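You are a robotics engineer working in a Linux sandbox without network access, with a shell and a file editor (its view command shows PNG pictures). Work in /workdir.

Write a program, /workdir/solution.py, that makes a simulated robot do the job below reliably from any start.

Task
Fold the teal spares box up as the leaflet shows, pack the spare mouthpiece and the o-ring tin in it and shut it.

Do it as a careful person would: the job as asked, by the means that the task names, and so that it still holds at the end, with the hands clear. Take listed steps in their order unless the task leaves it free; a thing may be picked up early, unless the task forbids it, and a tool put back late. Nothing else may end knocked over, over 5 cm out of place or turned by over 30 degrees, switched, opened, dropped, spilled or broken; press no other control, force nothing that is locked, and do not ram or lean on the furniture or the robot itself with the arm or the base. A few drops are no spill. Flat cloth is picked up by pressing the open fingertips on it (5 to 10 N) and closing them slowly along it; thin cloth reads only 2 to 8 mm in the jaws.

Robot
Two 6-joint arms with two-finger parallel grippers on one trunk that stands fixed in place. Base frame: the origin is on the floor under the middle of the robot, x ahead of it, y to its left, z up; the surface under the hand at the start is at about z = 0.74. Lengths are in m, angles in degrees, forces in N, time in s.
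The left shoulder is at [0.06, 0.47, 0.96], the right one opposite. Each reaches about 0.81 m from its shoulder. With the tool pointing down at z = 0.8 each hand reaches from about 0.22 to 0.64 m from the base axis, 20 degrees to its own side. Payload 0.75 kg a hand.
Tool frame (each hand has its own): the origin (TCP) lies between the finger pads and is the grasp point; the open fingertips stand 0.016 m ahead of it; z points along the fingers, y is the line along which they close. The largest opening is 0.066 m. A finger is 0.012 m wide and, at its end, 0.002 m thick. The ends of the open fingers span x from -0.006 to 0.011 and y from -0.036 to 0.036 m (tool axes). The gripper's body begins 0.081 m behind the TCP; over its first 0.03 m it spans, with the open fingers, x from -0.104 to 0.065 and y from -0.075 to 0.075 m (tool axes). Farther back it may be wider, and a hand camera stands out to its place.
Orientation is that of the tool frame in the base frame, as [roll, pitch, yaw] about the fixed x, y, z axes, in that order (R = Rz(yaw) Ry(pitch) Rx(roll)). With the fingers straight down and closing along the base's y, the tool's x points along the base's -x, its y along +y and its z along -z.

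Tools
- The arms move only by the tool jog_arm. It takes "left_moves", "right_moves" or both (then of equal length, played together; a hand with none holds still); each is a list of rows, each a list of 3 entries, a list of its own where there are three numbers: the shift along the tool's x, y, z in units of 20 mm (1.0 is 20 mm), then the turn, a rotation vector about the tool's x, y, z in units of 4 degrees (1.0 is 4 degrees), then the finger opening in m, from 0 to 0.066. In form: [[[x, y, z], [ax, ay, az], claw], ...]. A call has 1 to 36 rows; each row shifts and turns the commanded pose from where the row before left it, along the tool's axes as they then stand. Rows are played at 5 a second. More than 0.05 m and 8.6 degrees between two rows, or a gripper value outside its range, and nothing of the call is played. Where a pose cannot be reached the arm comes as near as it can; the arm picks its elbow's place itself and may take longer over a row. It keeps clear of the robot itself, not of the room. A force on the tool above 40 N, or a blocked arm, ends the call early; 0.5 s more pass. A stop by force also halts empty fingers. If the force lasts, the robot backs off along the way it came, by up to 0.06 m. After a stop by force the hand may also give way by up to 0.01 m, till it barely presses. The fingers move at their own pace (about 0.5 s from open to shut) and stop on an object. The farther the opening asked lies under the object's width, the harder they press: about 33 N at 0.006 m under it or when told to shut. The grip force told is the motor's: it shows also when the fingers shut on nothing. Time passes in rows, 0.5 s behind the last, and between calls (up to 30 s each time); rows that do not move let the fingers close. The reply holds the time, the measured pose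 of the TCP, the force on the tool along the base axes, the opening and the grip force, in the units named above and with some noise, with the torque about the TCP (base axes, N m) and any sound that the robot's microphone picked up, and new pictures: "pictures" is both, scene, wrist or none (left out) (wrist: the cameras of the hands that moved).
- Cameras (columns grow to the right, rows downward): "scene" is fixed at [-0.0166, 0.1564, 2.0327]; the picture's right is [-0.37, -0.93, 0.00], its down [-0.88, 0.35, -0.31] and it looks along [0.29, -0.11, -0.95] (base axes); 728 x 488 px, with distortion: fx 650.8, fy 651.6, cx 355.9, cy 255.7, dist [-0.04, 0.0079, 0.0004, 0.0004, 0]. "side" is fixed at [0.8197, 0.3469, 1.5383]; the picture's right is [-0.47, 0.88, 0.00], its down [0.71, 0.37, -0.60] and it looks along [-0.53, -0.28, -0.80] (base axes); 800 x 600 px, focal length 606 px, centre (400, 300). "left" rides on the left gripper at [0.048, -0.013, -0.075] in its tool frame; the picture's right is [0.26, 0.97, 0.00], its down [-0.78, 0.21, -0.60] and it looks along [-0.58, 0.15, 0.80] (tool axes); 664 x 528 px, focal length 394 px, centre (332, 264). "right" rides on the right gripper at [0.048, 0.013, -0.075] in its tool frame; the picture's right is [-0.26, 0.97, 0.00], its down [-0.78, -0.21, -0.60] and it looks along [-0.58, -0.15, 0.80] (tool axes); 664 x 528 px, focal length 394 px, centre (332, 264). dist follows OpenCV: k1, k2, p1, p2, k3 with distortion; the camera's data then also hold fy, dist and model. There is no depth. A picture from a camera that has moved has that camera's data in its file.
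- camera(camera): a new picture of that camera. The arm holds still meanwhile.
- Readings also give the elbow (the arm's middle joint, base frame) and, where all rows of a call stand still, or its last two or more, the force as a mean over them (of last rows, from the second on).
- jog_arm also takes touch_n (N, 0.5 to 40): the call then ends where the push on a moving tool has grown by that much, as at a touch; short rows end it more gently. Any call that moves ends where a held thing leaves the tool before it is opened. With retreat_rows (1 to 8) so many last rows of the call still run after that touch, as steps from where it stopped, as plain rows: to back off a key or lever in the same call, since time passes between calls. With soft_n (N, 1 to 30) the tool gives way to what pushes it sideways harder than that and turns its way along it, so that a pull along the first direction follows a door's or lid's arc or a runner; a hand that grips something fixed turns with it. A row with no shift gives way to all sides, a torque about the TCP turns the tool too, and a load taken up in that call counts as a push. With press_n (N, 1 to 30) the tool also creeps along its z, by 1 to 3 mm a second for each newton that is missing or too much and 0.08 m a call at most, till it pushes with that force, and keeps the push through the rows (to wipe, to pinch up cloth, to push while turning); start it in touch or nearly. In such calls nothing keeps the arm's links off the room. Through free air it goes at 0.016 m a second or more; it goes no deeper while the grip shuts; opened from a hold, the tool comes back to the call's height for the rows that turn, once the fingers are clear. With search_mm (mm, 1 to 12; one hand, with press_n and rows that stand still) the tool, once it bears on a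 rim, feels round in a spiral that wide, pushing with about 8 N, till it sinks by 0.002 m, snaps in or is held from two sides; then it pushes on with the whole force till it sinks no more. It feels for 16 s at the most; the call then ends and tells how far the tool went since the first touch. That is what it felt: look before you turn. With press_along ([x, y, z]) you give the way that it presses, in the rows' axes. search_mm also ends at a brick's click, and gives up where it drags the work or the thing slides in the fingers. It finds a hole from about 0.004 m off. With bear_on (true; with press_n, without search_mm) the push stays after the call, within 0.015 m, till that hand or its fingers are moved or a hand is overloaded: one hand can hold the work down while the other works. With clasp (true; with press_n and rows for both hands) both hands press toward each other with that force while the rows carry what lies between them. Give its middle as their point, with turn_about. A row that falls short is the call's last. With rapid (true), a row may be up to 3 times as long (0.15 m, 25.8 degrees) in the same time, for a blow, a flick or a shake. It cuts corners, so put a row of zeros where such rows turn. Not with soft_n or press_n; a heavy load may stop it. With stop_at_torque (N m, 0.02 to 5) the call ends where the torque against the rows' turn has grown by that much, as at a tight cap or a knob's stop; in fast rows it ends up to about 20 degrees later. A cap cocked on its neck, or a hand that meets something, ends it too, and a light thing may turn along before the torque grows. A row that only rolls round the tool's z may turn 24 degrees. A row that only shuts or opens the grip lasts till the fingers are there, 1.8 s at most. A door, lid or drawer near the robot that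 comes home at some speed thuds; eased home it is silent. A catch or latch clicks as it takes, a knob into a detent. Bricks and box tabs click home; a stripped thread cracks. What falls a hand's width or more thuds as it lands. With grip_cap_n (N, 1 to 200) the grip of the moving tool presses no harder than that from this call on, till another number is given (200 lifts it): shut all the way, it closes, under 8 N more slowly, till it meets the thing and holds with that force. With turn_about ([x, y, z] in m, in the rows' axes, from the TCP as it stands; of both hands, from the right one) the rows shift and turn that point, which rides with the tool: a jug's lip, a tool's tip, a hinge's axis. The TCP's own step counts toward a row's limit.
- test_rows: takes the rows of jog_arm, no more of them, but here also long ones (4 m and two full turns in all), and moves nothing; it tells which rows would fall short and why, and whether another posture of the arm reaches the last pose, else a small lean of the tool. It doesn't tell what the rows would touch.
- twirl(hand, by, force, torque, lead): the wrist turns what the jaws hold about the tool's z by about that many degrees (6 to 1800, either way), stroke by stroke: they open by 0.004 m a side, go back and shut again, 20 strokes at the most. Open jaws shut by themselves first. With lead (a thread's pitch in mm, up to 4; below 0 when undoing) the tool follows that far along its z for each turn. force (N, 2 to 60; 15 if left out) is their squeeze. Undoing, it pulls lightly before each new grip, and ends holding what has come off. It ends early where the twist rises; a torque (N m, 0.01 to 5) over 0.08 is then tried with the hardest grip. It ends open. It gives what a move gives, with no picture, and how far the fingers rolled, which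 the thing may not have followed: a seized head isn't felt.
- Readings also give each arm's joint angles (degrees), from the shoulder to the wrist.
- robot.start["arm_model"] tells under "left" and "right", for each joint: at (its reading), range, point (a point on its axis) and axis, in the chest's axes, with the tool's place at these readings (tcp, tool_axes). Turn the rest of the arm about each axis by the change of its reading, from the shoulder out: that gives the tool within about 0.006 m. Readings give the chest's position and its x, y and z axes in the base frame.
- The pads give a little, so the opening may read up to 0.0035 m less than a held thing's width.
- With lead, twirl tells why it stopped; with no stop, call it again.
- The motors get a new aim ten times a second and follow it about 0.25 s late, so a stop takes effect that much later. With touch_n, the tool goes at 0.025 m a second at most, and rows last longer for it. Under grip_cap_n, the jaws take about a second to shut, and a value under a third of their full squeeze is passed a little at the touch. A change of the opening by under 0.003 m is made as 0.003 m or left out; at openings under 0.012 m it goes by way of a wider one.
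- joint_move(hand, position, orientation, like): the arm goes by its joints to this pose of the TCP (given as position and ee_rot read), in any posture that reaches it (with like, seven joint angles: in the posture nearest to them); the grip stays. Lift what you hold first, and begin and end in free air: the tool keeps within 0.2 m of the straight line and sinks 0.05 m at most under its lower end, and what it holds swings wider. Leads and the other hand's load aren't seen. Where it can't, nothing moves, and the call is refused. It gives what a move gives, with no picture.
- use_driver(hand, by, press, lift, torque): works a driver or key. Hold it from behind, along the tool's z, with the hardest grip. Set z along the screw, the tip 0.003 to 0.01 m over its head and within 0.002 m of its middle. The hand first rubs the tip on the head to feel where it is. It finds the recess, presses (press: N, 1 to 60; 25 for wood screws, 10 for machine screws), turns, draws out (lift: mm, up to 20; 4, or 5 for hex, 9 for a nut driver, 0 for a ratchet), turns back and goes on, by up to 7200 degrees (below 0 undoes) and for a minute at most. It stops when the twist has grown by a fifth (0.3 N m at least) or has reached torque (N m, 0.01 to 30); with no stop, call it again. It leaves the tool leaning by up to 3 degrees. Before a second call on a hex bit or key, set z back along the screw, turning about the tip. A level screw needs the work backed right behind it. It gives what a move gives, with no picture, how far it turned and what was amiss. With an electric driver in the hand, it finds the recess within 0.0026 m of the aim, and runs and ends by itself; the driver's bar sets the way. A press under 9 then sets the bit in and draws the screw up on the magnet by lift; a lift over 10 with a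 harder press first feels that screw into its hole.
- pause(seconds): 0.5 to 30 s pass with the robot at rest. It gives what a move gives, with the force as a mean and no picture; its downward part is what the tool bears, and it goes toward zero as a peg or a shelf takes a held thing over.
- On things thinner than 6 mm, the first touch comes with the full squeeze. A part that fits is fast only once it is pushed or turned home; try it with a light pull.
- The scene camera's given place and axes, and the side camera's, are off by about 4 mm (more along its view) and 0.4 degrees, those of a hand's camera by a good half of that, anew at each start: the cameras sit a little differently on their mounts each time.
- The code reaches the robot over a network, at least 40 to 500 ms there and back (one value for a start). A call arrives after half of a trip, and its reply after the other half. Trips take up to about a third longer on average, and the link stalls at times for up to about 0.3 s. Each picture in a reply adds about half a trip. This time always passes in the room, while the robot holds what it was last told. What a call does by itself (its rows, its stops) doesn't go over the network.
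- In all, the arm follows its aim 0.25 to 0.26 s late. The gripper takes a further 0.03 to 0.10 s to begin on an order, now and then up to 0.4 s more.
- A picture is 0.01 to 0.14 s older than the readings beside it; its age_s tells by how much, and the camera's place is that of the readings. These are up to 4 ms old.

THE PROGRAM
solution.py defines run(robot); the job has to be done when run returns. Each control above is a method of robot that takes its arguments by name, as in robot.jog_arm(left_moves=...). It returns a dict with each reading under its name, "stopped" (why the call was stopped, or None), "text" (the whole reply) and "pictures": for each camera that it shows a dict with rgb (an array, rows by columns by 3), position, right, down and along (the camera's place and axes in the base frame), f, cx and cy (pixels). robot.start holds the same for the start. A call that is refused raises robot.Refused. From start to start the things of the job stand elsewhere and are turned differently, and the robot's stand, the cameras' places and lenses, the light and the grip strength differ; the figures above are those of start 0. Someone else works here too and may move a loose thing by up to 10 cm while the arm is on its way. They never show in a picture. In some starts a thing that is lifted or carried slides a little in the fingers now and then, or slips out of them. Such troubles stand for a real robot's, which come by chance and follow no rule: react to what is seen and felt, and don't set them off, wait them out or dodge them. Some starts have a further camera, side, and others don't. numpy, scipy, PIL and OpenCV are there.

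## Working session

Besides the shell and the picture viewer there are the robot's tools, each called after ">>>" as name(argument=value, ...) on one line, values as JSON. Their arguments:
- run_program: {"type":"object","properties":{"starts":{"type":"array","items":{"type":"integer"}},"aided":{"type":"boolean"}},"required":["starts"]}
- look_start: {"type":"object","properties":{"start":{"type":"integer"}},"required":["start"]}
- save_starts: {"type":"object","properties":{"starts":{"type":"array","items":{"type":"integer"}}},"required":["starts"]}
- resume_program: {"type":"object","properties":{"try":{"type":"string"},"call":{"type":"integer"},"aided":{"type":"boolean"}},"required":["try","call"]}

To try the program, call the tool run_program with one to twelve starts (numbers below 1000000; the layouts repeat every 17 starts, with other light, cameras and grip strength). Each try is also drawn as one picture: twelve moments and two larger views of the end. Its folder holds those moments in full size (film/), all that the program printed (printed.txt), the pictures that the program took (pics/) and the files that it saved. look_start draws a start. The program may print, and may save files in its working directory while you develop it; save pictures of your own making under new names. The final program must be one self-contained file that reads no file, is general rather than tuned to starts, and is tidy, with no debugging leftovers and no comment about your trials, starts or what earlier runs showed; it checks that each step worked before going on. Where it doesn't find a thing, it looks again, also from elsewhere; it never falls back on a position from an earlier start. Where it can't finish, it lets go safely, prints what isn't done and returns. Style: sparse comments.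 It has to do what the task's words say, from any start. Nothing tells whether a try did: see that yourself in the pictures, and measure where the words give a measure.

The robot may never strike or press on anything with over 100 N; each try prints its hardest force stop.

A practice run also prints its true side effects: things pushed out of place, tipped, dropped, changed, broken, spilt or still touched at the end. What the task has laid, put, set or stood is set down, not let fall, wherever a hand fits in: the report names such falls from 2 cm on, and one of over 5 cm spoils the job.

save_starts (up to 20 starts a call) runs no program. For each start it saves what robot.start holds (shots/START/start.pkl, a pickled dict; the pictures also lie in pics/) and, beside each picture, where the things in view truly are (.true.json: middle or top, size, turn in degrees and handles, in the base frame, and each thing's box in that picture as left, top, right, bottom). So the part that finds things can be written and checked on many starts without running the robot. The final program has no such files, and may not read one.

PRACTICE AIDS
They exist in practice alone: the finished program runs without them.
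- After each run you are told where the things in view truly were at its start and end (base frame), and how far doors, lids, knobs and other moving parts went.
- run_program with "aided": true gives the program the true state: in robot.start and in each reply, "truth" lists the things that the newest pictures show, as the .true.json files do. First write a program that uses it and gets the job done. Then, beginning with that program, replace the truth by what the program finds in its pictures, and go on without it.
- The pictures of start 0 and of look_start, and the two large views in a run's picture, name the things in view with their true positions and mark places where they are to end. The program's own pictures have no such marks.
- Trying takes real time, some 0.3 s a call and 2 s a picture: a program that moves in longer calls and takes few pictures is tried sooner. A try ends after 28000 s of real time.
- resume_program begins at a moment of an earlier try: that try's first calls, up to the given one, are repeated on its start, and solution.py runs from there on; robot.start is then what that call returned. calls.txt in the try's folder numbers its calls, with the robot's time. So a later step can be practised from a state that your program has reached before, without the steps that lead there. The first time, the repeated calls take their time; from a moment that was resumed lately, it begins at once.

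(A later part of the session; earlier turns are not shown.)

>>> run_program(starts=[1,2,3,4,5,6], aided=true)

```text
start 1: the program ran to its end; ended at 93 s after 44 calls; force stops 0; side effects: none; picture: runs/041_start1/film.png
truly, at the start (base frame, m): teal spares box middle [0.298, 0.014, 0.741], turned 23.0 degrees; spare mouthpiece middle [0.315, 0.303, 0.749], turned 6.0 degrees; teal spares box inside top [0.297, 0.015, 0.742], turned 23.0 degrees; o-ring tin middle [0.345, -0.227, 0.748], turned -112.0 degrees; teal spares box inner wall middle [0.355, -0.119, 0.741], turned to -0.0 degrees (shut 90.0, open 0.0); teal spares box wall top middle [0.344, -0.092, 0.741], turned to -0.0 degrees (shut 90.0, open 0.0); teal spares box front wall middle [0.332, -0.065, 0.741], turned to -0.0 degrees (shut 90.0, open 0.0); teal spares box right back ear middle [0.362, 0.136, 0.741], turned to 0.0 degrees (shut 90.0, open 0.0); teal spares box right lid wing middle [0.318, 0.212, 0.741], turned to 0.0 degrees (shut 90.0, open 0.0); teal spares box back wall middle [0.263, 0.094, 0.741], turned to -0.0 degrees (shut 90.0, open 0.0); teal spares box lid middle [0.23, 0.17, 0.741], turned to -0.0 degrees (shut 90.0, open 0.0); teal spares box left front ear middle [0.233, -0.108, 0.741], turned to -0.0 degrees (shut 90.0, open 0.0); teal spares box right front ear middle [0.431, -0.022, 0.741], turned to -0.0 degrees (shut 90.0, open 0.0); teal spares box right side middle [0.397, 0.057, 0.741], turned to -0.0 degrees (shut 90.0, open 0.0); teal spares box lid flap middle [0.199, 0.243, 0.741], turned to -0.0 degrees (shut 90.0, open 0.0); teal spares box left side middle [0.198, -0.028, 0.741], turned to -0.0 degrees (shut 90.0, open 0.0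)
truly, at the end (base frame, m): teal spares box middle [0.298, 0.014, 0.741], turned 23.0 degrees; spare mouthpiece middle [0.315, 0.303, 0.749], turned 6.0 degrees; teal spares box inside top [0.297, 0.015, 0.742], turned 23.0 degrees; o-ring tin middle [0.326, -0.279, 0.748], turned -112.0 degrees; teal spares box lid middle [0.23, 0.17, 0.741], turned to -0.0 degrees (shut 90.0, open 0.0); teal spares box back wall middle [0.263, 0.094, 0.741], turned to -0.0 degrees (shut 90.0, open 0.0); teal spares box left lid wing middle [0.139, 0.134, 0.741], turned to 0.0 degrees (shut 90.0, open 0.0); teal spares box lid flap middle [0.199, 0.243, 0.741], turned to -0.0 degrees (shut 90.0, open 0.0); teal spares box inner wall middle [0.355, -0.119, 0.741], turned to -0.0 degrees (shut 90.0, open 0.0); teal spares box right lid wing middle [0.318, 0.212, 0.741], turned to 0.0 degrees (shut 90.0, open 0.0); teal spares box left back ear middle [0.164, 0.051, 0.741], turned to 0.0 degrees (shut 90.0, open 0.0); blue hose middle [0.452, -0.405, 0.744]; teal spares box right back ear middle [0.362, 0.136, 0.741], turned to 0.0 degrees (shut 90.0, open 0.0); teal spares box wall top middle [0.344, -0.092, 0.741], turned to -0.0 degrees (shut 90.0, open 0.0); teal spares box left front ear middle [0.233, -0.108, 0.741], turned to -0.0 degrees (shut 90.0, open 0.0); teal spares box front wall middle [0.332, -0.065, 0.741], turned to -0.0 degrees (shut 90.0, open 0.0)
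truly, parts that move: teal spares box inner wall turns from 90 (shut) to 0 (open) degrees: -0 at the start, -0 to -0 on the way, -0 at the end; teal spares box wall top turns from 90 (shut) to 0 (open) degrees: -0 at the start, -0 to -0 on the way, -0 at the end; teal spares box front wall turns from 90 (shut) to 0 (open) degrees: -0 at the start, -0 to -0 on the way, -0 at the end; teal spares box right back ear turns from 90 (shut) to 0 (open) degrees: 0 at the start, 0 to 0 on the way, 0 at the end; teal spares box right lid wing turns from 90 (shut) to 0 (open) degrees: 0 at the start, 0 to 0 on the way, 0 at the end; teal spares box back wall turns from 90 (shut) to 0 (open) degrees: -0 at the start, -0 to -0 on the way, -0 at the end; teal spares box lid turns from 90 (shut) to 0 (open) degrees: -0 at the start, -0 to -0 on the way, -0 at the end; teal spares box left front ear turns from 90 (shut) to 0 (open) degrees: -0 at the start, -0 to -0 on the way, -0 at the end
The box is folded, packed and shut.
retries: [] calls 44 pics 17 real 107s cpu 5s 02:21:21

start 2: the program ran to its end; ended at 80 s after 44 calls; force stops 0; side effects: none; picture: runs/041_start2/film.png
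truly, at the start (base frame, m): teal spares box middle [0.277, 0.1, 0.741], turned -23.0 degrees; spare mouthpiece middle [0.32, 0.405, 0.749], turned 0.0 degrees; teal spares box inside top [0.277, 0.101, 0.742], turned -23.0 degrees; o-ring tin middle [0.325, -0.131, 0.748], turned -89.0 degrees; teal spares box right front ear middle [0.343, -0.021, 0.741], turned to -0.0 degrees (shut 90.0, open 0.0); teal spares box wall top middle [0.232, -0.007, 0.741], turned to -0.0 degrees (shut 90.0, open 0.0); teal spares box front wall middle [0.243, 0.02, 0.741], turned to -0.0 degrees (shut 90.0, open 0.0); teal spares box inner wall middle [0.221, -0.034, 0.741], turned to -0.0 degrees (shut 90.0, open 0.0); teal spares box right side middle [0.377, 0.058, 0.741], turned to -0.0 degrees (shut 90.0, open 0.0); teal spares box lid flap middle [0.373, 0.329, 0.741], turned to -0.0 degrees (shut 90.0, open 0.0); teal spares box lid middle [0.342, 0.257, 0.741], turned to -0.0 degrees (shut 90.0, open 0.0); teal spares box left front ear middle [0.144, 0.062, 0.741], turned to -0.0 degrees (shut 90.0, open 0.0); teal spares box right lid wing middle [0.434, 0.222, 0.741], turned to 0.0 degrees (shut 90.0, open 0.0); teal spares box left lid wing middle [0.254, 0.297, 0.741], turned to 0.0 degrees (shut 90.0, open 0.0); teal spares box left side middle [0.177, 0.142, 0.741], turned to -0.0 degrees (shut 90.0, open 0.0); teal spares box right back ear middle [0.409, 0.138, 0.741], turned to 0.0 degrees (shut 90.0, open 0.0)
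truly, at the end (base frame, m): teal spares box middle [0.277, 0.1, 0.741], turned -23.0 degrees; spare mouthpiece middle [0.32, 0.405, 0.749], turned 0.0 degrees; teal spares box inside top [0.277, 0.101, 0.742], turned -23.0 degrees; o-ring tin middle [0.324, -0.28, 0.748], turned -88.0 degrees; teal spares box lid middle [0.342, 0.257, 0.741], turned to -0.0 degrees (shut 90.0, open 0.0); blue hose middle [0.452, -0.305, 0.744]; teal spares box back wall middle [0.31, 0.18, 0.741], turned to -0.0 degrees (shut 90.0, open 0.0); teal spares box right lid wing middle [0.434, 0.222, 0.741], turned to 0.0 degrees (shut 90.0, open 0.0); teal spares box lid flap middle [0.373, 0.329, 0.741], turned to -0.0 degrees (shut 90.0, open 0.0); teal spares box left lid wing middle [0.254, 0.297, 0.741], turned to 0.0 degrees (shut 90.0, open 0.0); teal spares box right back ear middle [0.409, 0.138, 0.741], turned to 0.0 degrees (shut 90.0, open 0.0); teal spares box left back ear middle [0.211, 0.221, 0.741], turned to 0.0 degrees (shut 90.0, open 0.0); red hose middle [0.452, -0.423, 0.744]; teal spares box right side middle [0.377, 0.058, 0.741], turned to -0.0 degrees (shut 90.0, open 0.0); teal spares box left side middle [0.177, 0.142, 0.741], turned to -0.0 degrees (shut 90.0, open 0.0); blue hose plug middle [0.557, -0.273, 0.747], turned -90.0 degrees
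truly, parts that move: teal spares box right front ear turns from 90 (shut) to 0 (open) degrees: -0 at the start, -0 to -0 on the way, -0 at the end; teal spares box wall top turns from 90 (shut) to 0 (open) degrees: -0 at the start, -0 to -0 on the way, -0 at the end; teal spares box front wall turns from 90 (shut) to 0 (open) degrees: -0 at the start, -0 to -0 on the way, -0 at the end; teal spares box inner wall turns from 90 (shut) to 0 (open) degrees: -0 at the start, -0 to -0 on the way, -0 at the end; teal spares box right side turns from 90 (shut) to 0 (open) degrees: -0 at the start, -0 to -0 on the way, -0 at the end; teal spares box lid flap turns from 90 (shut) to 0 (open) degrees: -0 at the start, -0 to -0 on the way, -0 at the end; teal spares box lid turns from 90 (shut) to 0 (open) degrees: -0 at the start, -0 to -0 on the way, -0 at the end; teal spares box left front ear turns from 90 (shut) to 0 (open) degrees: -0 at the start, -0 to -0 on the way, -0 at the end
The box is folded, packed and shut.
retries: [] calls 44 pics 17 real 97s cpu 5s 02:20:56

start 3: the program ran to its end; ended at 96 s after 62 calls; force stops 0; side effects: none; picture: runs/041_start3/film.png
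truly, at the start (base frame, m): teal spares box middle [0.377, -0.002, 0.741], turned 25.0 degrees; spare mouthpiece middle [0.377, 0.295, 0.749], turned -4.0 degrees; teal spares box inside top [0.377, -0.001, 0.742], turned 25.0 degrees; o-ring tin middle [0.372, -0.233, 0.748], turned -104.0 degrees; teal spares box lid middle [0.306, 0.152, 0.741], turned to -0.0 degrees (shut 90.0, open 0.0); teal spares box back wall middle [0.341, 0.077, 0.741], turned to -0.0 degrees (shut 90.0, open 0.0); teal spares box right lid wing middle [0.393, 0.196, 0.741], turned to 0.0 degrees (shut 90.0, open 0.0); teal spares box lid flap middle [0.272, 0.223, 0.741], turned to -0.0 degrees (shut 90.0, open 0.0); teal spares box left lid wing middle [0.216, 0.113, 0.741], turned to 0.0 degrees (shut 90.0, open 0.0); teal spares box right back ear middle [0.439, 0.122, 0.741], turned to 0.0 degrees (shut 90.0, open 0.0); teal spares box left back ear middle [0.243, 0.03, 0.741], turned to 0.0 degrees (shut 90.0, open 0.0); teal spares box left front ear middle [0.317, -0.126, 0.741], turned to -0.0 degrees (shut 90.0, open 0.0); teal spares box right side middle [0.475, 0.044, 0.741], turned to -0.0 degrees (shut 90.0, open 0.0); teal spares box left side middle [0.28, -0.048, 0.741], turned to -0.0 degrees (shut 90.0, open 0.0); teal spares box front wall middle [0.414, -0.081, 0.741], turned to -0.0 degrees (shut 90.0, open 0.0); teal spares box wall top middle [0.427, -0.107, 0.741], turned to -0.0 degrees (shut 90.0, open 0.0)
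truly, at the end (base frame, m): teal spares box middle [0.377, -0.002, 0.741], turned 25.0 degrees; spare mouthpiece middle [0.39, 0.329, 0.749], turned -5.0 degrees; teal spares box inside top [0.377, -0.001, 0.742], turned 25.0 degrees; o-ring tin middle [0.329, -0.277, 0.748], turned -104.0 degrees; teal spares box right lid wing middle [0.393, 0.196, 0.741], turned to 0.0 degrees (shut 90.0, open 0.0); teal spares box left front ear middle [0.317, -0.126, 0.741], turned to -0.0 degrees (shut 90.0, open 0.0); teal spares box lid flap middle [0.272, 0.223, 0.741], turned to -0.0 degrees (shut 90.0, open 0.0); teal spares box inner wall middle [0.439, -0.133, 0.741], turned to -0.0 degrees (shut 90.0, open 0.0); teal spares box wall top middle [0.427, -0.107, 0.741], turned to -0.0 degrees (shut 90.0, open 0.0); teal spares box lid middle [0.306, 0.152, 0.741], turned to -0.0 degrees (shut 90.0, open 0.0); teal spares box right back ear middle [0.439, 0.122, 0.741], turned to 0.0 degrees (shut 90.0, open 0.0); blue hose middle [0.502, -0.405, 0.744]; teal spares box front wall middle [0.414, -0.081, 0.741], turned to -0.0 degrees (shut 90.0, open 0.0); teal spares box left side middle [0.28, -0.048, 0.741], turned to -0.0 degrees (shut 90.0, open 0.0); teal spares box back wall middle [0.341, 0.077, 0.741], turned to -0.0 degrees (shut 90.0, open 0.0); teal spares box left lid wing middle [0.216, 0.113, 0.741], turned to 0.0 degrees (shut 90.0, open 0.0)
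truly, parts that move: teal spares box lid turns from 90 (shut) to 0 (open) degrees: -0 at the start, -0 to -0 on the way, -0 at the end; teal spares box back wall turns from 90 (shut) to 0 (open) degrees: -0 at the start, -0 to -0 on the way, -0 at the end; teal spares box right lid wing turns from 90 (shut) to 0 (open) degrees: 0 at the start, 0 to 0 on the way, 0 at the end; teal spares box lid flap turns from 90 (shut) to 0 (open) degrees: -0 at the start, -0 to -0 on the way, -0 at the end; teal spares box left lid wing turns from 90 (shut) to 0 (open) degrees: 0 at the start, 0 to 0 on the way, 0 at the end; teal spares box right back ear turns from 90 (shut) to 0 (open) degrees: 0 at the start, 0 to 0 on the way, 0 at the end; teal spares box left back ear turns from 90 (shut) to 0 (open) degrees: 0 at the start, 0 to 0 on the way, 0 at the end; teal spares box left front ear turns from 90 (shut) to 0 (open) degrees: -0 at the start, -0 to -0 on the way, -0 at the end
The box is folded, packed and shut.
retries: [] calls 62 pics 22 real 123s cpu 5s 02:20:54

start 4: the program ran to its end; ended at 75 s after 44 calls; force stops 0; side effects: none; picture: runs/041_start4/film.png
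truly, at the start (base frame, m): teal spares box middle [0.404, 0.055, 0.741], turned -15.0 degrees; spare mouthpiece middle [0.45, 0.399, 0.749], turned -6.0 degrees; teal spares box inside top [0.405, 0.057, 0.742], turned -15.0 degrees; o-ring tin middle [0.459, -0.164, 0.748], turned -66.0 degrees; teal spares box left lid wing middle [0.355, 0.247, 0.741], turned to 0.0 degrees (shut 90.0, open 0.0); teal spares box lid flap middle [0.468, 0.295, 0.741], turned to -0.0 degrees (shut 90.0, open 0.0); teal spares box lid middle [0.448, 0.219, 0.741], turned to -0.0 degrees (shut 90.0, open 0.0); teal spares box left back ear middle [0.322, 0.166, 0.741], turned to 0.0 degrees (shut 90.0, open 0.0); teal spares box left front ear middle [0.278, 0.0, 0.741], turned to -0.0 degrees (shut 90.0, open 0.0); teal spares box back wall middle [0.427, 0.139, 0.741], turned to -0.0 degrees (shut 90.0, open 0.0); teal spares box right lid wing middle [0.543, 0.197, 0.741], turned to 0.0 degrees (shut 90.0, open 0.0); teal spares box wall top middle [0.374, -0.057, 0.741], turned to -0.0 degrees (shut 90.0, open 0.0); teal spares box inner wall middle [0.367, -0.085, 0.741], turned to -0.0 degrees (shut 90.0, open 0.0); teal spares box front wall middle [0.382, -0.028, 0.741], turned to -0.0 degrees (shut 90.0, open 0.0); teal spares box left side middle [0.3, 0.083, 0.741], turned to -0.0 degrees (shut 90.0, open 0.0); teal spares box right back ear middle [0.531, 0.111, 0.741], turned to 0.0 degrees (shut 90.0, open 0.0)
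truly, at the end (base frame, m): teal spares box middle [0.404, 0.055, 0.741], turned -15.0 degrees; spare mouthpiece middle [0.45, 0.399, 0.749], turned -6.0 degrees; teal spares box inside top [0.405, 0.057, 0.742], turned -15.0 degrees; o-ring tin middle [0.329, -0.28, 0.748], turned -65.0 degrees; teal spares box lid middle [0.448, 0.219, 0.741], turned to -0.0 degrees (shut 90.0, open 0.0); teal spares box back wall middle [0.427, 0.139, 0.741], turned to -0.0 degrees (shut 90.0, open 0.0); teal spares box left lid wing middle [0.355, 0.247, 0.741], turned to 0.0 degrees (shut 90.0, open 0.0); teal spares box lid flap middle [0.468, 0.295, 0.741], turned to -0.0 degrees (shut 90.0, open 0.0); teal spares box right lid wing middle [0.543, 0.197, 0.741], turned to 0.0 degrees (shut 90.0, open 0.0); teal spares box left back ear middle [0.322, 0.166, 0.741], turned to 0.0 degrees (shut 90.0, open 0.0); teal spares box right back ear middle [0.531, 0.111, 0.741], turned to 0.0 degrees (shut 90.0, open 0.0); teal spares box inner wall middle [0.367, -0.085, 0.741], turned to -0.0 degrees (shut 90.0, open 0.0); blue hose middle [0.552, -0.305, 0.744]; teal spares box left side middle [0.3, 0.083, 0.741], turned to -0.0 degrees (shut 90.0, open 0.0); teal spares box right side middle [0.509, 0.028, 0.741], turned to -0.0 degrees (shut 90.0, open 0.0); teal spares box wall top middle [0.374, -0.057, 0.741], turned to -0.0 degrees (shut 90.0, open 0.0)
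truly, parts that move: teal spares box left lid wing turns from 90 (shut) to 0 (open) degrees: 0 at the start, 0 to 0 on the way, 0 at the end; teal spares box lid flap turns from 90 (shut) to 0 (open) degrees: -0 at the start, -0 to -0 on the way, -0 at the end; teal spares box lid turns from 90 (shut) to 0 (open) degrees: -0 at the start, -0 to -0 on the way, -0 at the end; teal spares box left back ear turns from 90 (shut) to 0 (open) degrees: 0 at the start, 0 to 0 on the way, 0 at the end; teal spares box left front ear turns from 90 (shut) to 0 (open) degrees: -0 at the start, -0 to -0 on the way, -0 at the end; teal spares box back wall turns from 90 (shut) to 0 (open) degrees: -0 at the start, -0 to -0 on the way, -0 at the end; teal spares box right lid wing turns from 90 (shut) to 0 (open) degrees: 0 at the start, 0 to 0 on the way, 0 at the end; teal spares box wall top turns from 90 (shut) to 0 (open) degrees: -0 at the start, -0 to -0 on the way, -0 at the end
The box is folded, packed and shut.
retries: [] calls 44 pics 17 real 94s cpu 4s 02:20:57

start 5: the program ran to its end; ended at 76 s after 44 calls; force stops 0; side effects: none; picture: runs/041_start5/film.png
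truly, at the start (base frame, m): teal spares box middle [0.323, 0.05, 0.741], turned 28.0 degrees; spare mouthpiece middle [0.398, 0.337, 0.749], turned -25.0 degrees; teal spares box inside top [0.322, 0.051, 0.742], turned 28.0 degrees; o-ring tin middle [0.378, -0.184, 0.748], turned -100.0 degrees; teal spares box inner wall middle [0.391, -0.078, 0.741], turned to -0.0 degrees (shut 90.0, open 0.0); teal spares box wall top middle [0.377, -0.053, 0.741], turned to -0.0 degrees (shut 90.0, open 0.0); teal spares box left front ear middle [0.268, -0.077, 0.741], turned to -0.0 degrees (shut 90.0, open 0.0); teal spares box front wall middle [0.364, -0.027, 0.741], turned to -0.0 degrees (shut 90.0, open 0.0); teal spares box left side middle [0.227, -0.001, 0.741], turned to -0.0 degrees (shut 90.0, open 0.0); teal spares box right front ear middle [0.459, 0.024, 0.741], turned to -0.0 degrees (shut 90.0, open 0.0); teal spares box right lid wing middle [0.328, 0.248, 0.741], turned to 0.0 degrees (shut 90.0, open 0.0); teal spares box right back ear middle [0.378, 0.176, 0.741], turned to 0.0 degrees (shut 90.0, open 0.0); teal spares box right side middle [0.418, 0.1, 0.741], turned to -0.0 degrees (shut 90.0, open 0.0); teal spares box left back ear middle [0.187, 0.075, 0.741], turned to 0.0 degrees (shut 90.0, open 0.0); teal spares box back wall middle [0.282, 0.126, 0.741], turned to -0.0 degrees (shut 90.0, open 0.0); teal spares box lid middle [0.244, 0.2, 0.741], turned to -0.0 degrees (shut 90.0, open 0.0)
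truly, at the end (base frame, m): teal spares box middle [0.323, 0.05, 0.741], turned 28.0 degrees; spare mouthpiece middle [0.398, 0.337, 0.749], turned -25.0 degrees; teal spares box inside top [0.322, 0.051, 0.742], turned 28.0 degrees; o-ring tin middle [0.325, -0.284, 0.748], turned -100.0 degrees; teal spares box lid middle [0.244, 0.2, 0.741], turned to -0.0 degrees (shut 90.0, open 0.0); teal spares box back wall middle [0.282, 0.126, 0.741], turned to -0.0 degrees (shut 90.0, open 0.0); teal spares box left lid wing middle [0.156, 0.157, 0.741], turned to 0.0 degrees (shut 90.0, open 0.0); teal spares box lid flap middle [0.207, 0.269, 0.741], turned to -0.0 degrees (shut 90.0, open 0.0); teal spares box right lid wing middle [0.328, 0.248, 0.741], turned to 0.0 degrees (shut 90.0, open 0.0); teal spares box left back ear middle [0.187, 0.075, 0.741], turned to 0.0 degrees (shut 90.0, open 0.0); blue hose middle [0.502, -0.355, 0.744]; teal spares box right back ear middle [0.378, 0.176, 0.741], turned to 0.0 degrees (shut 90.0, open 0.0); teal spares box inner wall middle [0.391, -0.078, 0.741], turned to -0.0 degrees (shut 90.0, open 0.0); teal spares box left front ear middle [0.268, -0.077, 0.741], turned to -0.0 degrees (shut 90.0, open 0.0); teal spares box left side middle [0.227, -0.001, 0.741], turned to -0.0 degrees (shut 90.0, open 0.0); teal spares box right side middle [0.418, 0.1, 0.741], turned to -0.0 degrees (shut 90.0, open 0.0)
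truly, parts that move: teal spares box inner wall turns from 90 (shut) to 0 (open) degrees: -0 at the start, -0 to -0 on the way, -0 at the end; teal spares box wall top turns from 90 (shut) to 0 (open) degrees: -0 at the start, -0 to -0 on the way, -0 at the end; teal spares box left front ear turns from 90 (shut) to 0 (open) degrees: -0 at the start, -0 to -0 on the way, -0 at the end; teal spares box front wall turns from 90 (shut) to 0 (open) degrees: -0 at the start, -0 to -0 on the way, -0 at the end; teal spares box left side turns from 90 (shut) to 0 (open) degrees: -0 at the start, -0 to -0 on the way, -0 at the end; teal spares box right front ear turns from 90 (shut) to 0 (open) degrees: -0 at the start, -0 to -0 on the way, -0 at the end; teal spares box right lid wing turns from 90 (shut) to 0 (open) degrees: 0 at the start, 0 to 0 on the way, 0 at the end; teal spares box right back ear turns from 90 (shut) to 0 (open) degrees: 0 at the start, 0 to 0 on the way, 0 at the end
The box is folded, packed and shut.
retries: [] calls 44 pics 17 real 94s cpu 4s 02:21:22

start 6: the program ran to its end; ended at 67 s after 44 calls; force stops 0; side effects: none; picture: runs/041_start6/film.png
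truly, at the start (base frame, m): teal spares box middle [0.371, -0.112, 0.741], turned 0.0 degrees; spare mouthpiece middle [0.346, 0.234, 0.749], turned -3.0 degrees; teal spares box inside top [0.371, -0.111, 0.742], turned 0.0 degrees; o-ring tin middle [0.37, -0.315, 0.748], turned -90.0 degrees; teal spares box lid middle [0.372, 0.057, 0.741], turned to -0.0 degrees (shut 90.0, open 0.0); teal spares box left lid wing middle [0.275, 0.061, 0.741], turned to 0.0 degrees (shut 90.0, open 0.0); teal spares box back wall middle [0.372, -0.026, 0.741], turned to -0.0 degrees (shut 90.0, open 0.0); teal spares box lid flap middle [0.373, 0.136, 0.741], turned to -0.0 degrees (shut 90.0, open 0.0); teal spares box left back ear middle [0.264, -0.026, 0.741], turned to 0.0 degrees (shut 90.0, open 0.0); teal spares box right lid wing middle [0.47, 0.06, 0.741], turned to 0.0 degrees (shut 90.0, open 0.0); teal spares box right back ear middle [0.48, -0.027, 0.741], turned to 0.0 degrees (shut 90.0, open 0.0); teal spares box left side middle [0.263, -0.112, 0.741], turned to -0.0 degrees (shut 90.0, open 0.0); teal spares box right side middle [0.479, -0.113, 0.741], turned to -0.0 degrees (shut 90.0, open 0.0); teal spares box inner wall middle [0.37, -0.257, 0.741], turned to -0.0 degrees (shut 90.0, open 0.0); teal spares box wall top middle [0.37, -0.228, 0.741], turned to -0.0 degrees (shut 90.0, open 0.0); teal spares box front wall middle [0.371, -0.199, 0.741], turned to -0.0 degrees (shut 90.0, open 0.0)
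truly, at the end (base frame, m): teal spares box middle [0.371, -0.112, 0.741], turned 0.0 degrees; spare mouthpiece middle [0.384, 0.325, 0.749], turned -3.0 degrees; teal spares box inside top [0.371, -0.111, 0.742], turned 0.0 degrees; o-ring tin middle [0.37, -0.315, 0.748], turned -90.0 degrees; teal spares box inner wall middle [0.37, -0.257, 0.741], turned to -0.0 degrees (shut 90.0, open 0.0); teal spares box wall top middle [0.37, -0.228, 0.741], turned to -0.0 degrees (shut 90.0, open 0.0); teal spares box front wall middle [0.371, -0.199, 0.741], turned to -0.0 degrees (shut 90.0, open 0.0); teal spares box left front ear middle [0.263, -0.198, 0.741], turned to -0.0 degrees (shut 90.0, open 0.0); teal spares box right front ear middle [0.478, -0.2, 0.741], turned to -0.0 degrees (shut 90.0, open 0.0); teal spares box lid flap middle [0.373, 0.136, 0.741], turned to -0.0 degrees (shut 90.0, open 0.0); teal spares box left side middle [0.263, -0.112, 0.741], turned to -0.0 degrees (shut 90.0, open 0.0); teal spares box right side middle [0.479, -0.113, 0.741], turned to -0.0 degrees (shut 90.0, open 0.0); teal spares box back wall middle [0.372, -0.026, 0.741], turned to -0.0 degrees (shut 90.0, open 0.0); teal spares box lid middle [0.372, 0.057, 0.741], turned to -0.0 degrees (shut 90.0, open 0.0); blue hose middle [0.502, -0.455, 0.744]; teal spares box right lid wing middle [0.47, 0.06, 0.741], turned to 0.0 degrees (shut 90.0, open 0.0)
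truly, parts that move: teal spares box lid turns from 90 (shut) to 0 (open) degrees: -0 at the start, -0 to -0 on the way, -0 at the end; teal spares box left lid wing turns from 90 (shut) to 0 (open) degrees: 0 at the start, 0 to 0 on the way, 0 at the end; teal spares box back wall turns from 90 (shut) to 0 (open) degrees: -0 at the start, -0 to -0 on the way, -0 at the end; teal spares box lid flap turns from 90 (shut) to 0 (open) degrees: -0 at the start, -0 to -0 on the way, -0 at the end; teal spares box left back ear turns from 90 (shut) to 0 (open) degrees: 0 at the start, 0 to 0 on the way, 0 at the end; teal spares box right lid wing turns from 90 (shut) to 0 (open) degrees: 0 at the start, 0 to 0 on the way, 0 at the end; teal spares box right back ear turns from 90 (shut) to 0 (open) degrees: 0 at the start, 0 to 0 on the way, 0 at the end; teal spares box left side turns from 90 (shut) to 0 (open) degrees: -0 at the start, -0 to -0 on the way, -0 at the end
The box is folded, packed and shut.
retries: [] calls 44 pics 17 real 88s cpu 5s 02:20:56
```

```bash
cd /workdir; cat tmp/seq.py; echo ------; cat tmp/replay.py
```

```text
# seq.py run [from [to]]: replays all looks in order with the present code
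import sys; __name__='x'
exec(open('/workdir/tmp/replay.py').read())
run,L=looks(sys.argv[1]); lo,hi=[int(a) for a in sys.argv[2:]]+[0,9999][len(sys.argv)-2:]; x=None; t0=time.time(); E=[]
for k,l in L.items():
    if not lo<=k<=hi: continue
    box,pics=setup(run,l)
    if x is not None:
        px,pc=box.x.copy(),box.cov.copy(); box.x[:]=x; box.cov=cov
        if pc[0,1]==0: box.moved_to(px[:3],pc[0,0]**.5)
    box.counts=[]; ok=box.update(pics,l['outcomes']); x,cov=box.x.copy(),box.cov.copy(); e=x[:SHAPE]-l['true']; sd=np.sqrt(np.diag(cov)); E.append(e)
    bad=' '.join('%s%.0f(%+.0f)'%(SH[h],l['true'][i],e[i])+('~%.0f'%sd[i] if sd[i]>2.5 else '') for i,h in enumerate(HINGES,3) if abs(e[i])>=2)
    if bad or not ok or l['outcomes'] or len(E)%5==1: print(k,''.join(h[0] for h in l['hands']),'' if ok else 'POOR',e[:3],bad,*box.counts)
print('rms',np.sqrt((np.array(E)**2).mean(0)),'%.0fs'%(time.time()-t0))
if os.environ.get('DRAW'):
    rows=[draw(box,p) for p in pics]; rows+=[rows[0]*0]*(len(rows)%2); cv2.imwrite('/workdir/tmp/a.png',np.vstack([np.hstack(rows[i:i+2]) for i in range(0,len(rows),2)])); print(box.x[SHAPE:])
------
# replay.py run call [draw]: refits a look offline; draws the edges for the true shape (or each outcome)
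import sys,os,pickle,glob,json,numpy as np
os.chdir('/workdir/tmp')
for n in('a_arm','b_box','c_see','d_bench','e_job','dev'): exec(compile(open('/workdir/src/%s.py'%n).read(),n,'exec'))
class R_:
    def __init__(s,st): s.start=st
_job=Job(R_(pickle.load(open('/workdir/shots/0/start.pkl','rb'))))
def load_pic(run,n):
    f=PICS[run][n]; d=json.load(open(f[:-4]+'.json')); d['rgb']=cv2.imread(f)[:,:,::-1]; p=Picture(f[:-4].split('_')[-1],d); p.bgr=cv2.imread(f); return p
PICS={}
def looks(run):
    run=glob.glob('/workdir/runs/%s_*'%run)[0]
    cams=[int(l.split()[0].strip('#:')) for l in open(run+'/calls.txt') if 'camera' in l and l.split()[0].strip('#:').isdigit()]
    fs=[f for f in sorted(glob.glob(run+'/pics/*.png')) if not os.path.basename(f).startswith('000')]
    PICS[run]=dict(zip(cams[-len(fs):],fs))
    return run,{l.get('last',l['first']+len(l['hands'])):l for l in pickle.load(open(run+'/looks.pkl','rb'))}
def setup(run,l):
    thaw(_job,copy.deepcopy(l['state'])); return _job.box,[load_pic(run,l['first']+i) for i in range(len(l['hands'])+('last' not in l))]
def draw(box,p,zoom=1):
    im=p.bgr.copy(); cam=box.camera(p); o,lo,px,nm,inner=box.edges(p,cam,box.x[:SHAPE]); miss,found,vis=p.box_edges(px,nm,inner,np.full(len(px),3.))
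    if p.name=='scene':
        c=p.project(cam,np.r_[box.x[:2]+[0,40],760]); M=np.array([[2.4,0,332-2.4*c[0]],[0,2.4,264-2.4*c[1]]]); im=cv2.warpAffine(im,M,(664,528),flags=cv2.INTER_CUBIC); px=(px-.5)@M[:,:2].T+M[:,2]+.5
    for q,i,f,v,m in zip(px,inner>0,found,vis,miss): cv2.circle(im,(int(q[0]),int(q[1])),1,((0,255,255) if i else (0,255,0)) if f and abs(m)<1.5 else ((255,0,255) if i else (0,0,255)) if v else (255,0,0),-1)
    return im
if __name__=='__main__':
    run,L=looks(sys.argv[1]); rows=[]
    for k in sys.argv[2:]:
        l=L[int(k)]; box,pics=setup(run,l); box.counts=[]; box.update(pics,l['outcomes']); print(k,box.counts,box.x[:SHAPE]-l['true'])
        box.x[3:SHAPE]=l['true'][3:]; rows+=[draw(box,p) for p in pics]
    rows+=[rows[0]*0]*(len(rows)%2); cv2.imwrite('/workdir/tmp/a.png',np.vstack([np.hstack(rows[i:i+2]) for i in range(0,len(rows),2)]))
```

```bash
cd /workdir; python3 tmp/replay.py 040 174 306 232 263 550 2>&1 | cut -c1-400
```

```text
174 ['208/123', '201/107', '272/68', '261/80', '208/123', '210/120', '274/75', '277/62', '208/122', '201/108', '278/62', '277/62'] [ 3.3  3.5  0.9  0.8 -0.2  0.9 -0.   0.1  0.   2.9 -0.3 -0.5 -0.1 -4.6  4.   4.3 -0. ]
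306 ['39/24', '41/21', '41/19'] [ 0.4  2.1 -2.2  0.2 -1.1  0.5  0.8 -1.2  0.   1.1  1.2  1.4 -0.9  0.5 -0.2  0.9  0. ]
232 ['24/14', '23/14', '23/14'] [-3.4  1.5 -0.3 -0.1 -1.   1.7  0.6 -0.2 -0.4 -0.8 -0.  -0.2  0.5 -0.2 -0.4 31.9  0.4]
263 ['67/21', '68/23', '67/9'] [-5.   0.1 -0.4  0.3  0.2  0.5  0.6 -1.4  0.   1.7 -0.4 -0.4  0.   3.9 -0.6 29.3  0.1]
550 ['190/635', '373/332', '585/139', '506/139', '191/636', '715/158', '714/169', '570/140', '193/638', '325/402', '714/169', '579/139'] [ -4.5   0.7  -0.3  -0.6  55.1 -16.   -1.9  -4.4 -18.4   2.   -3.8  -0.    1.4   2.1  -1.8  -0.    2.2]
```

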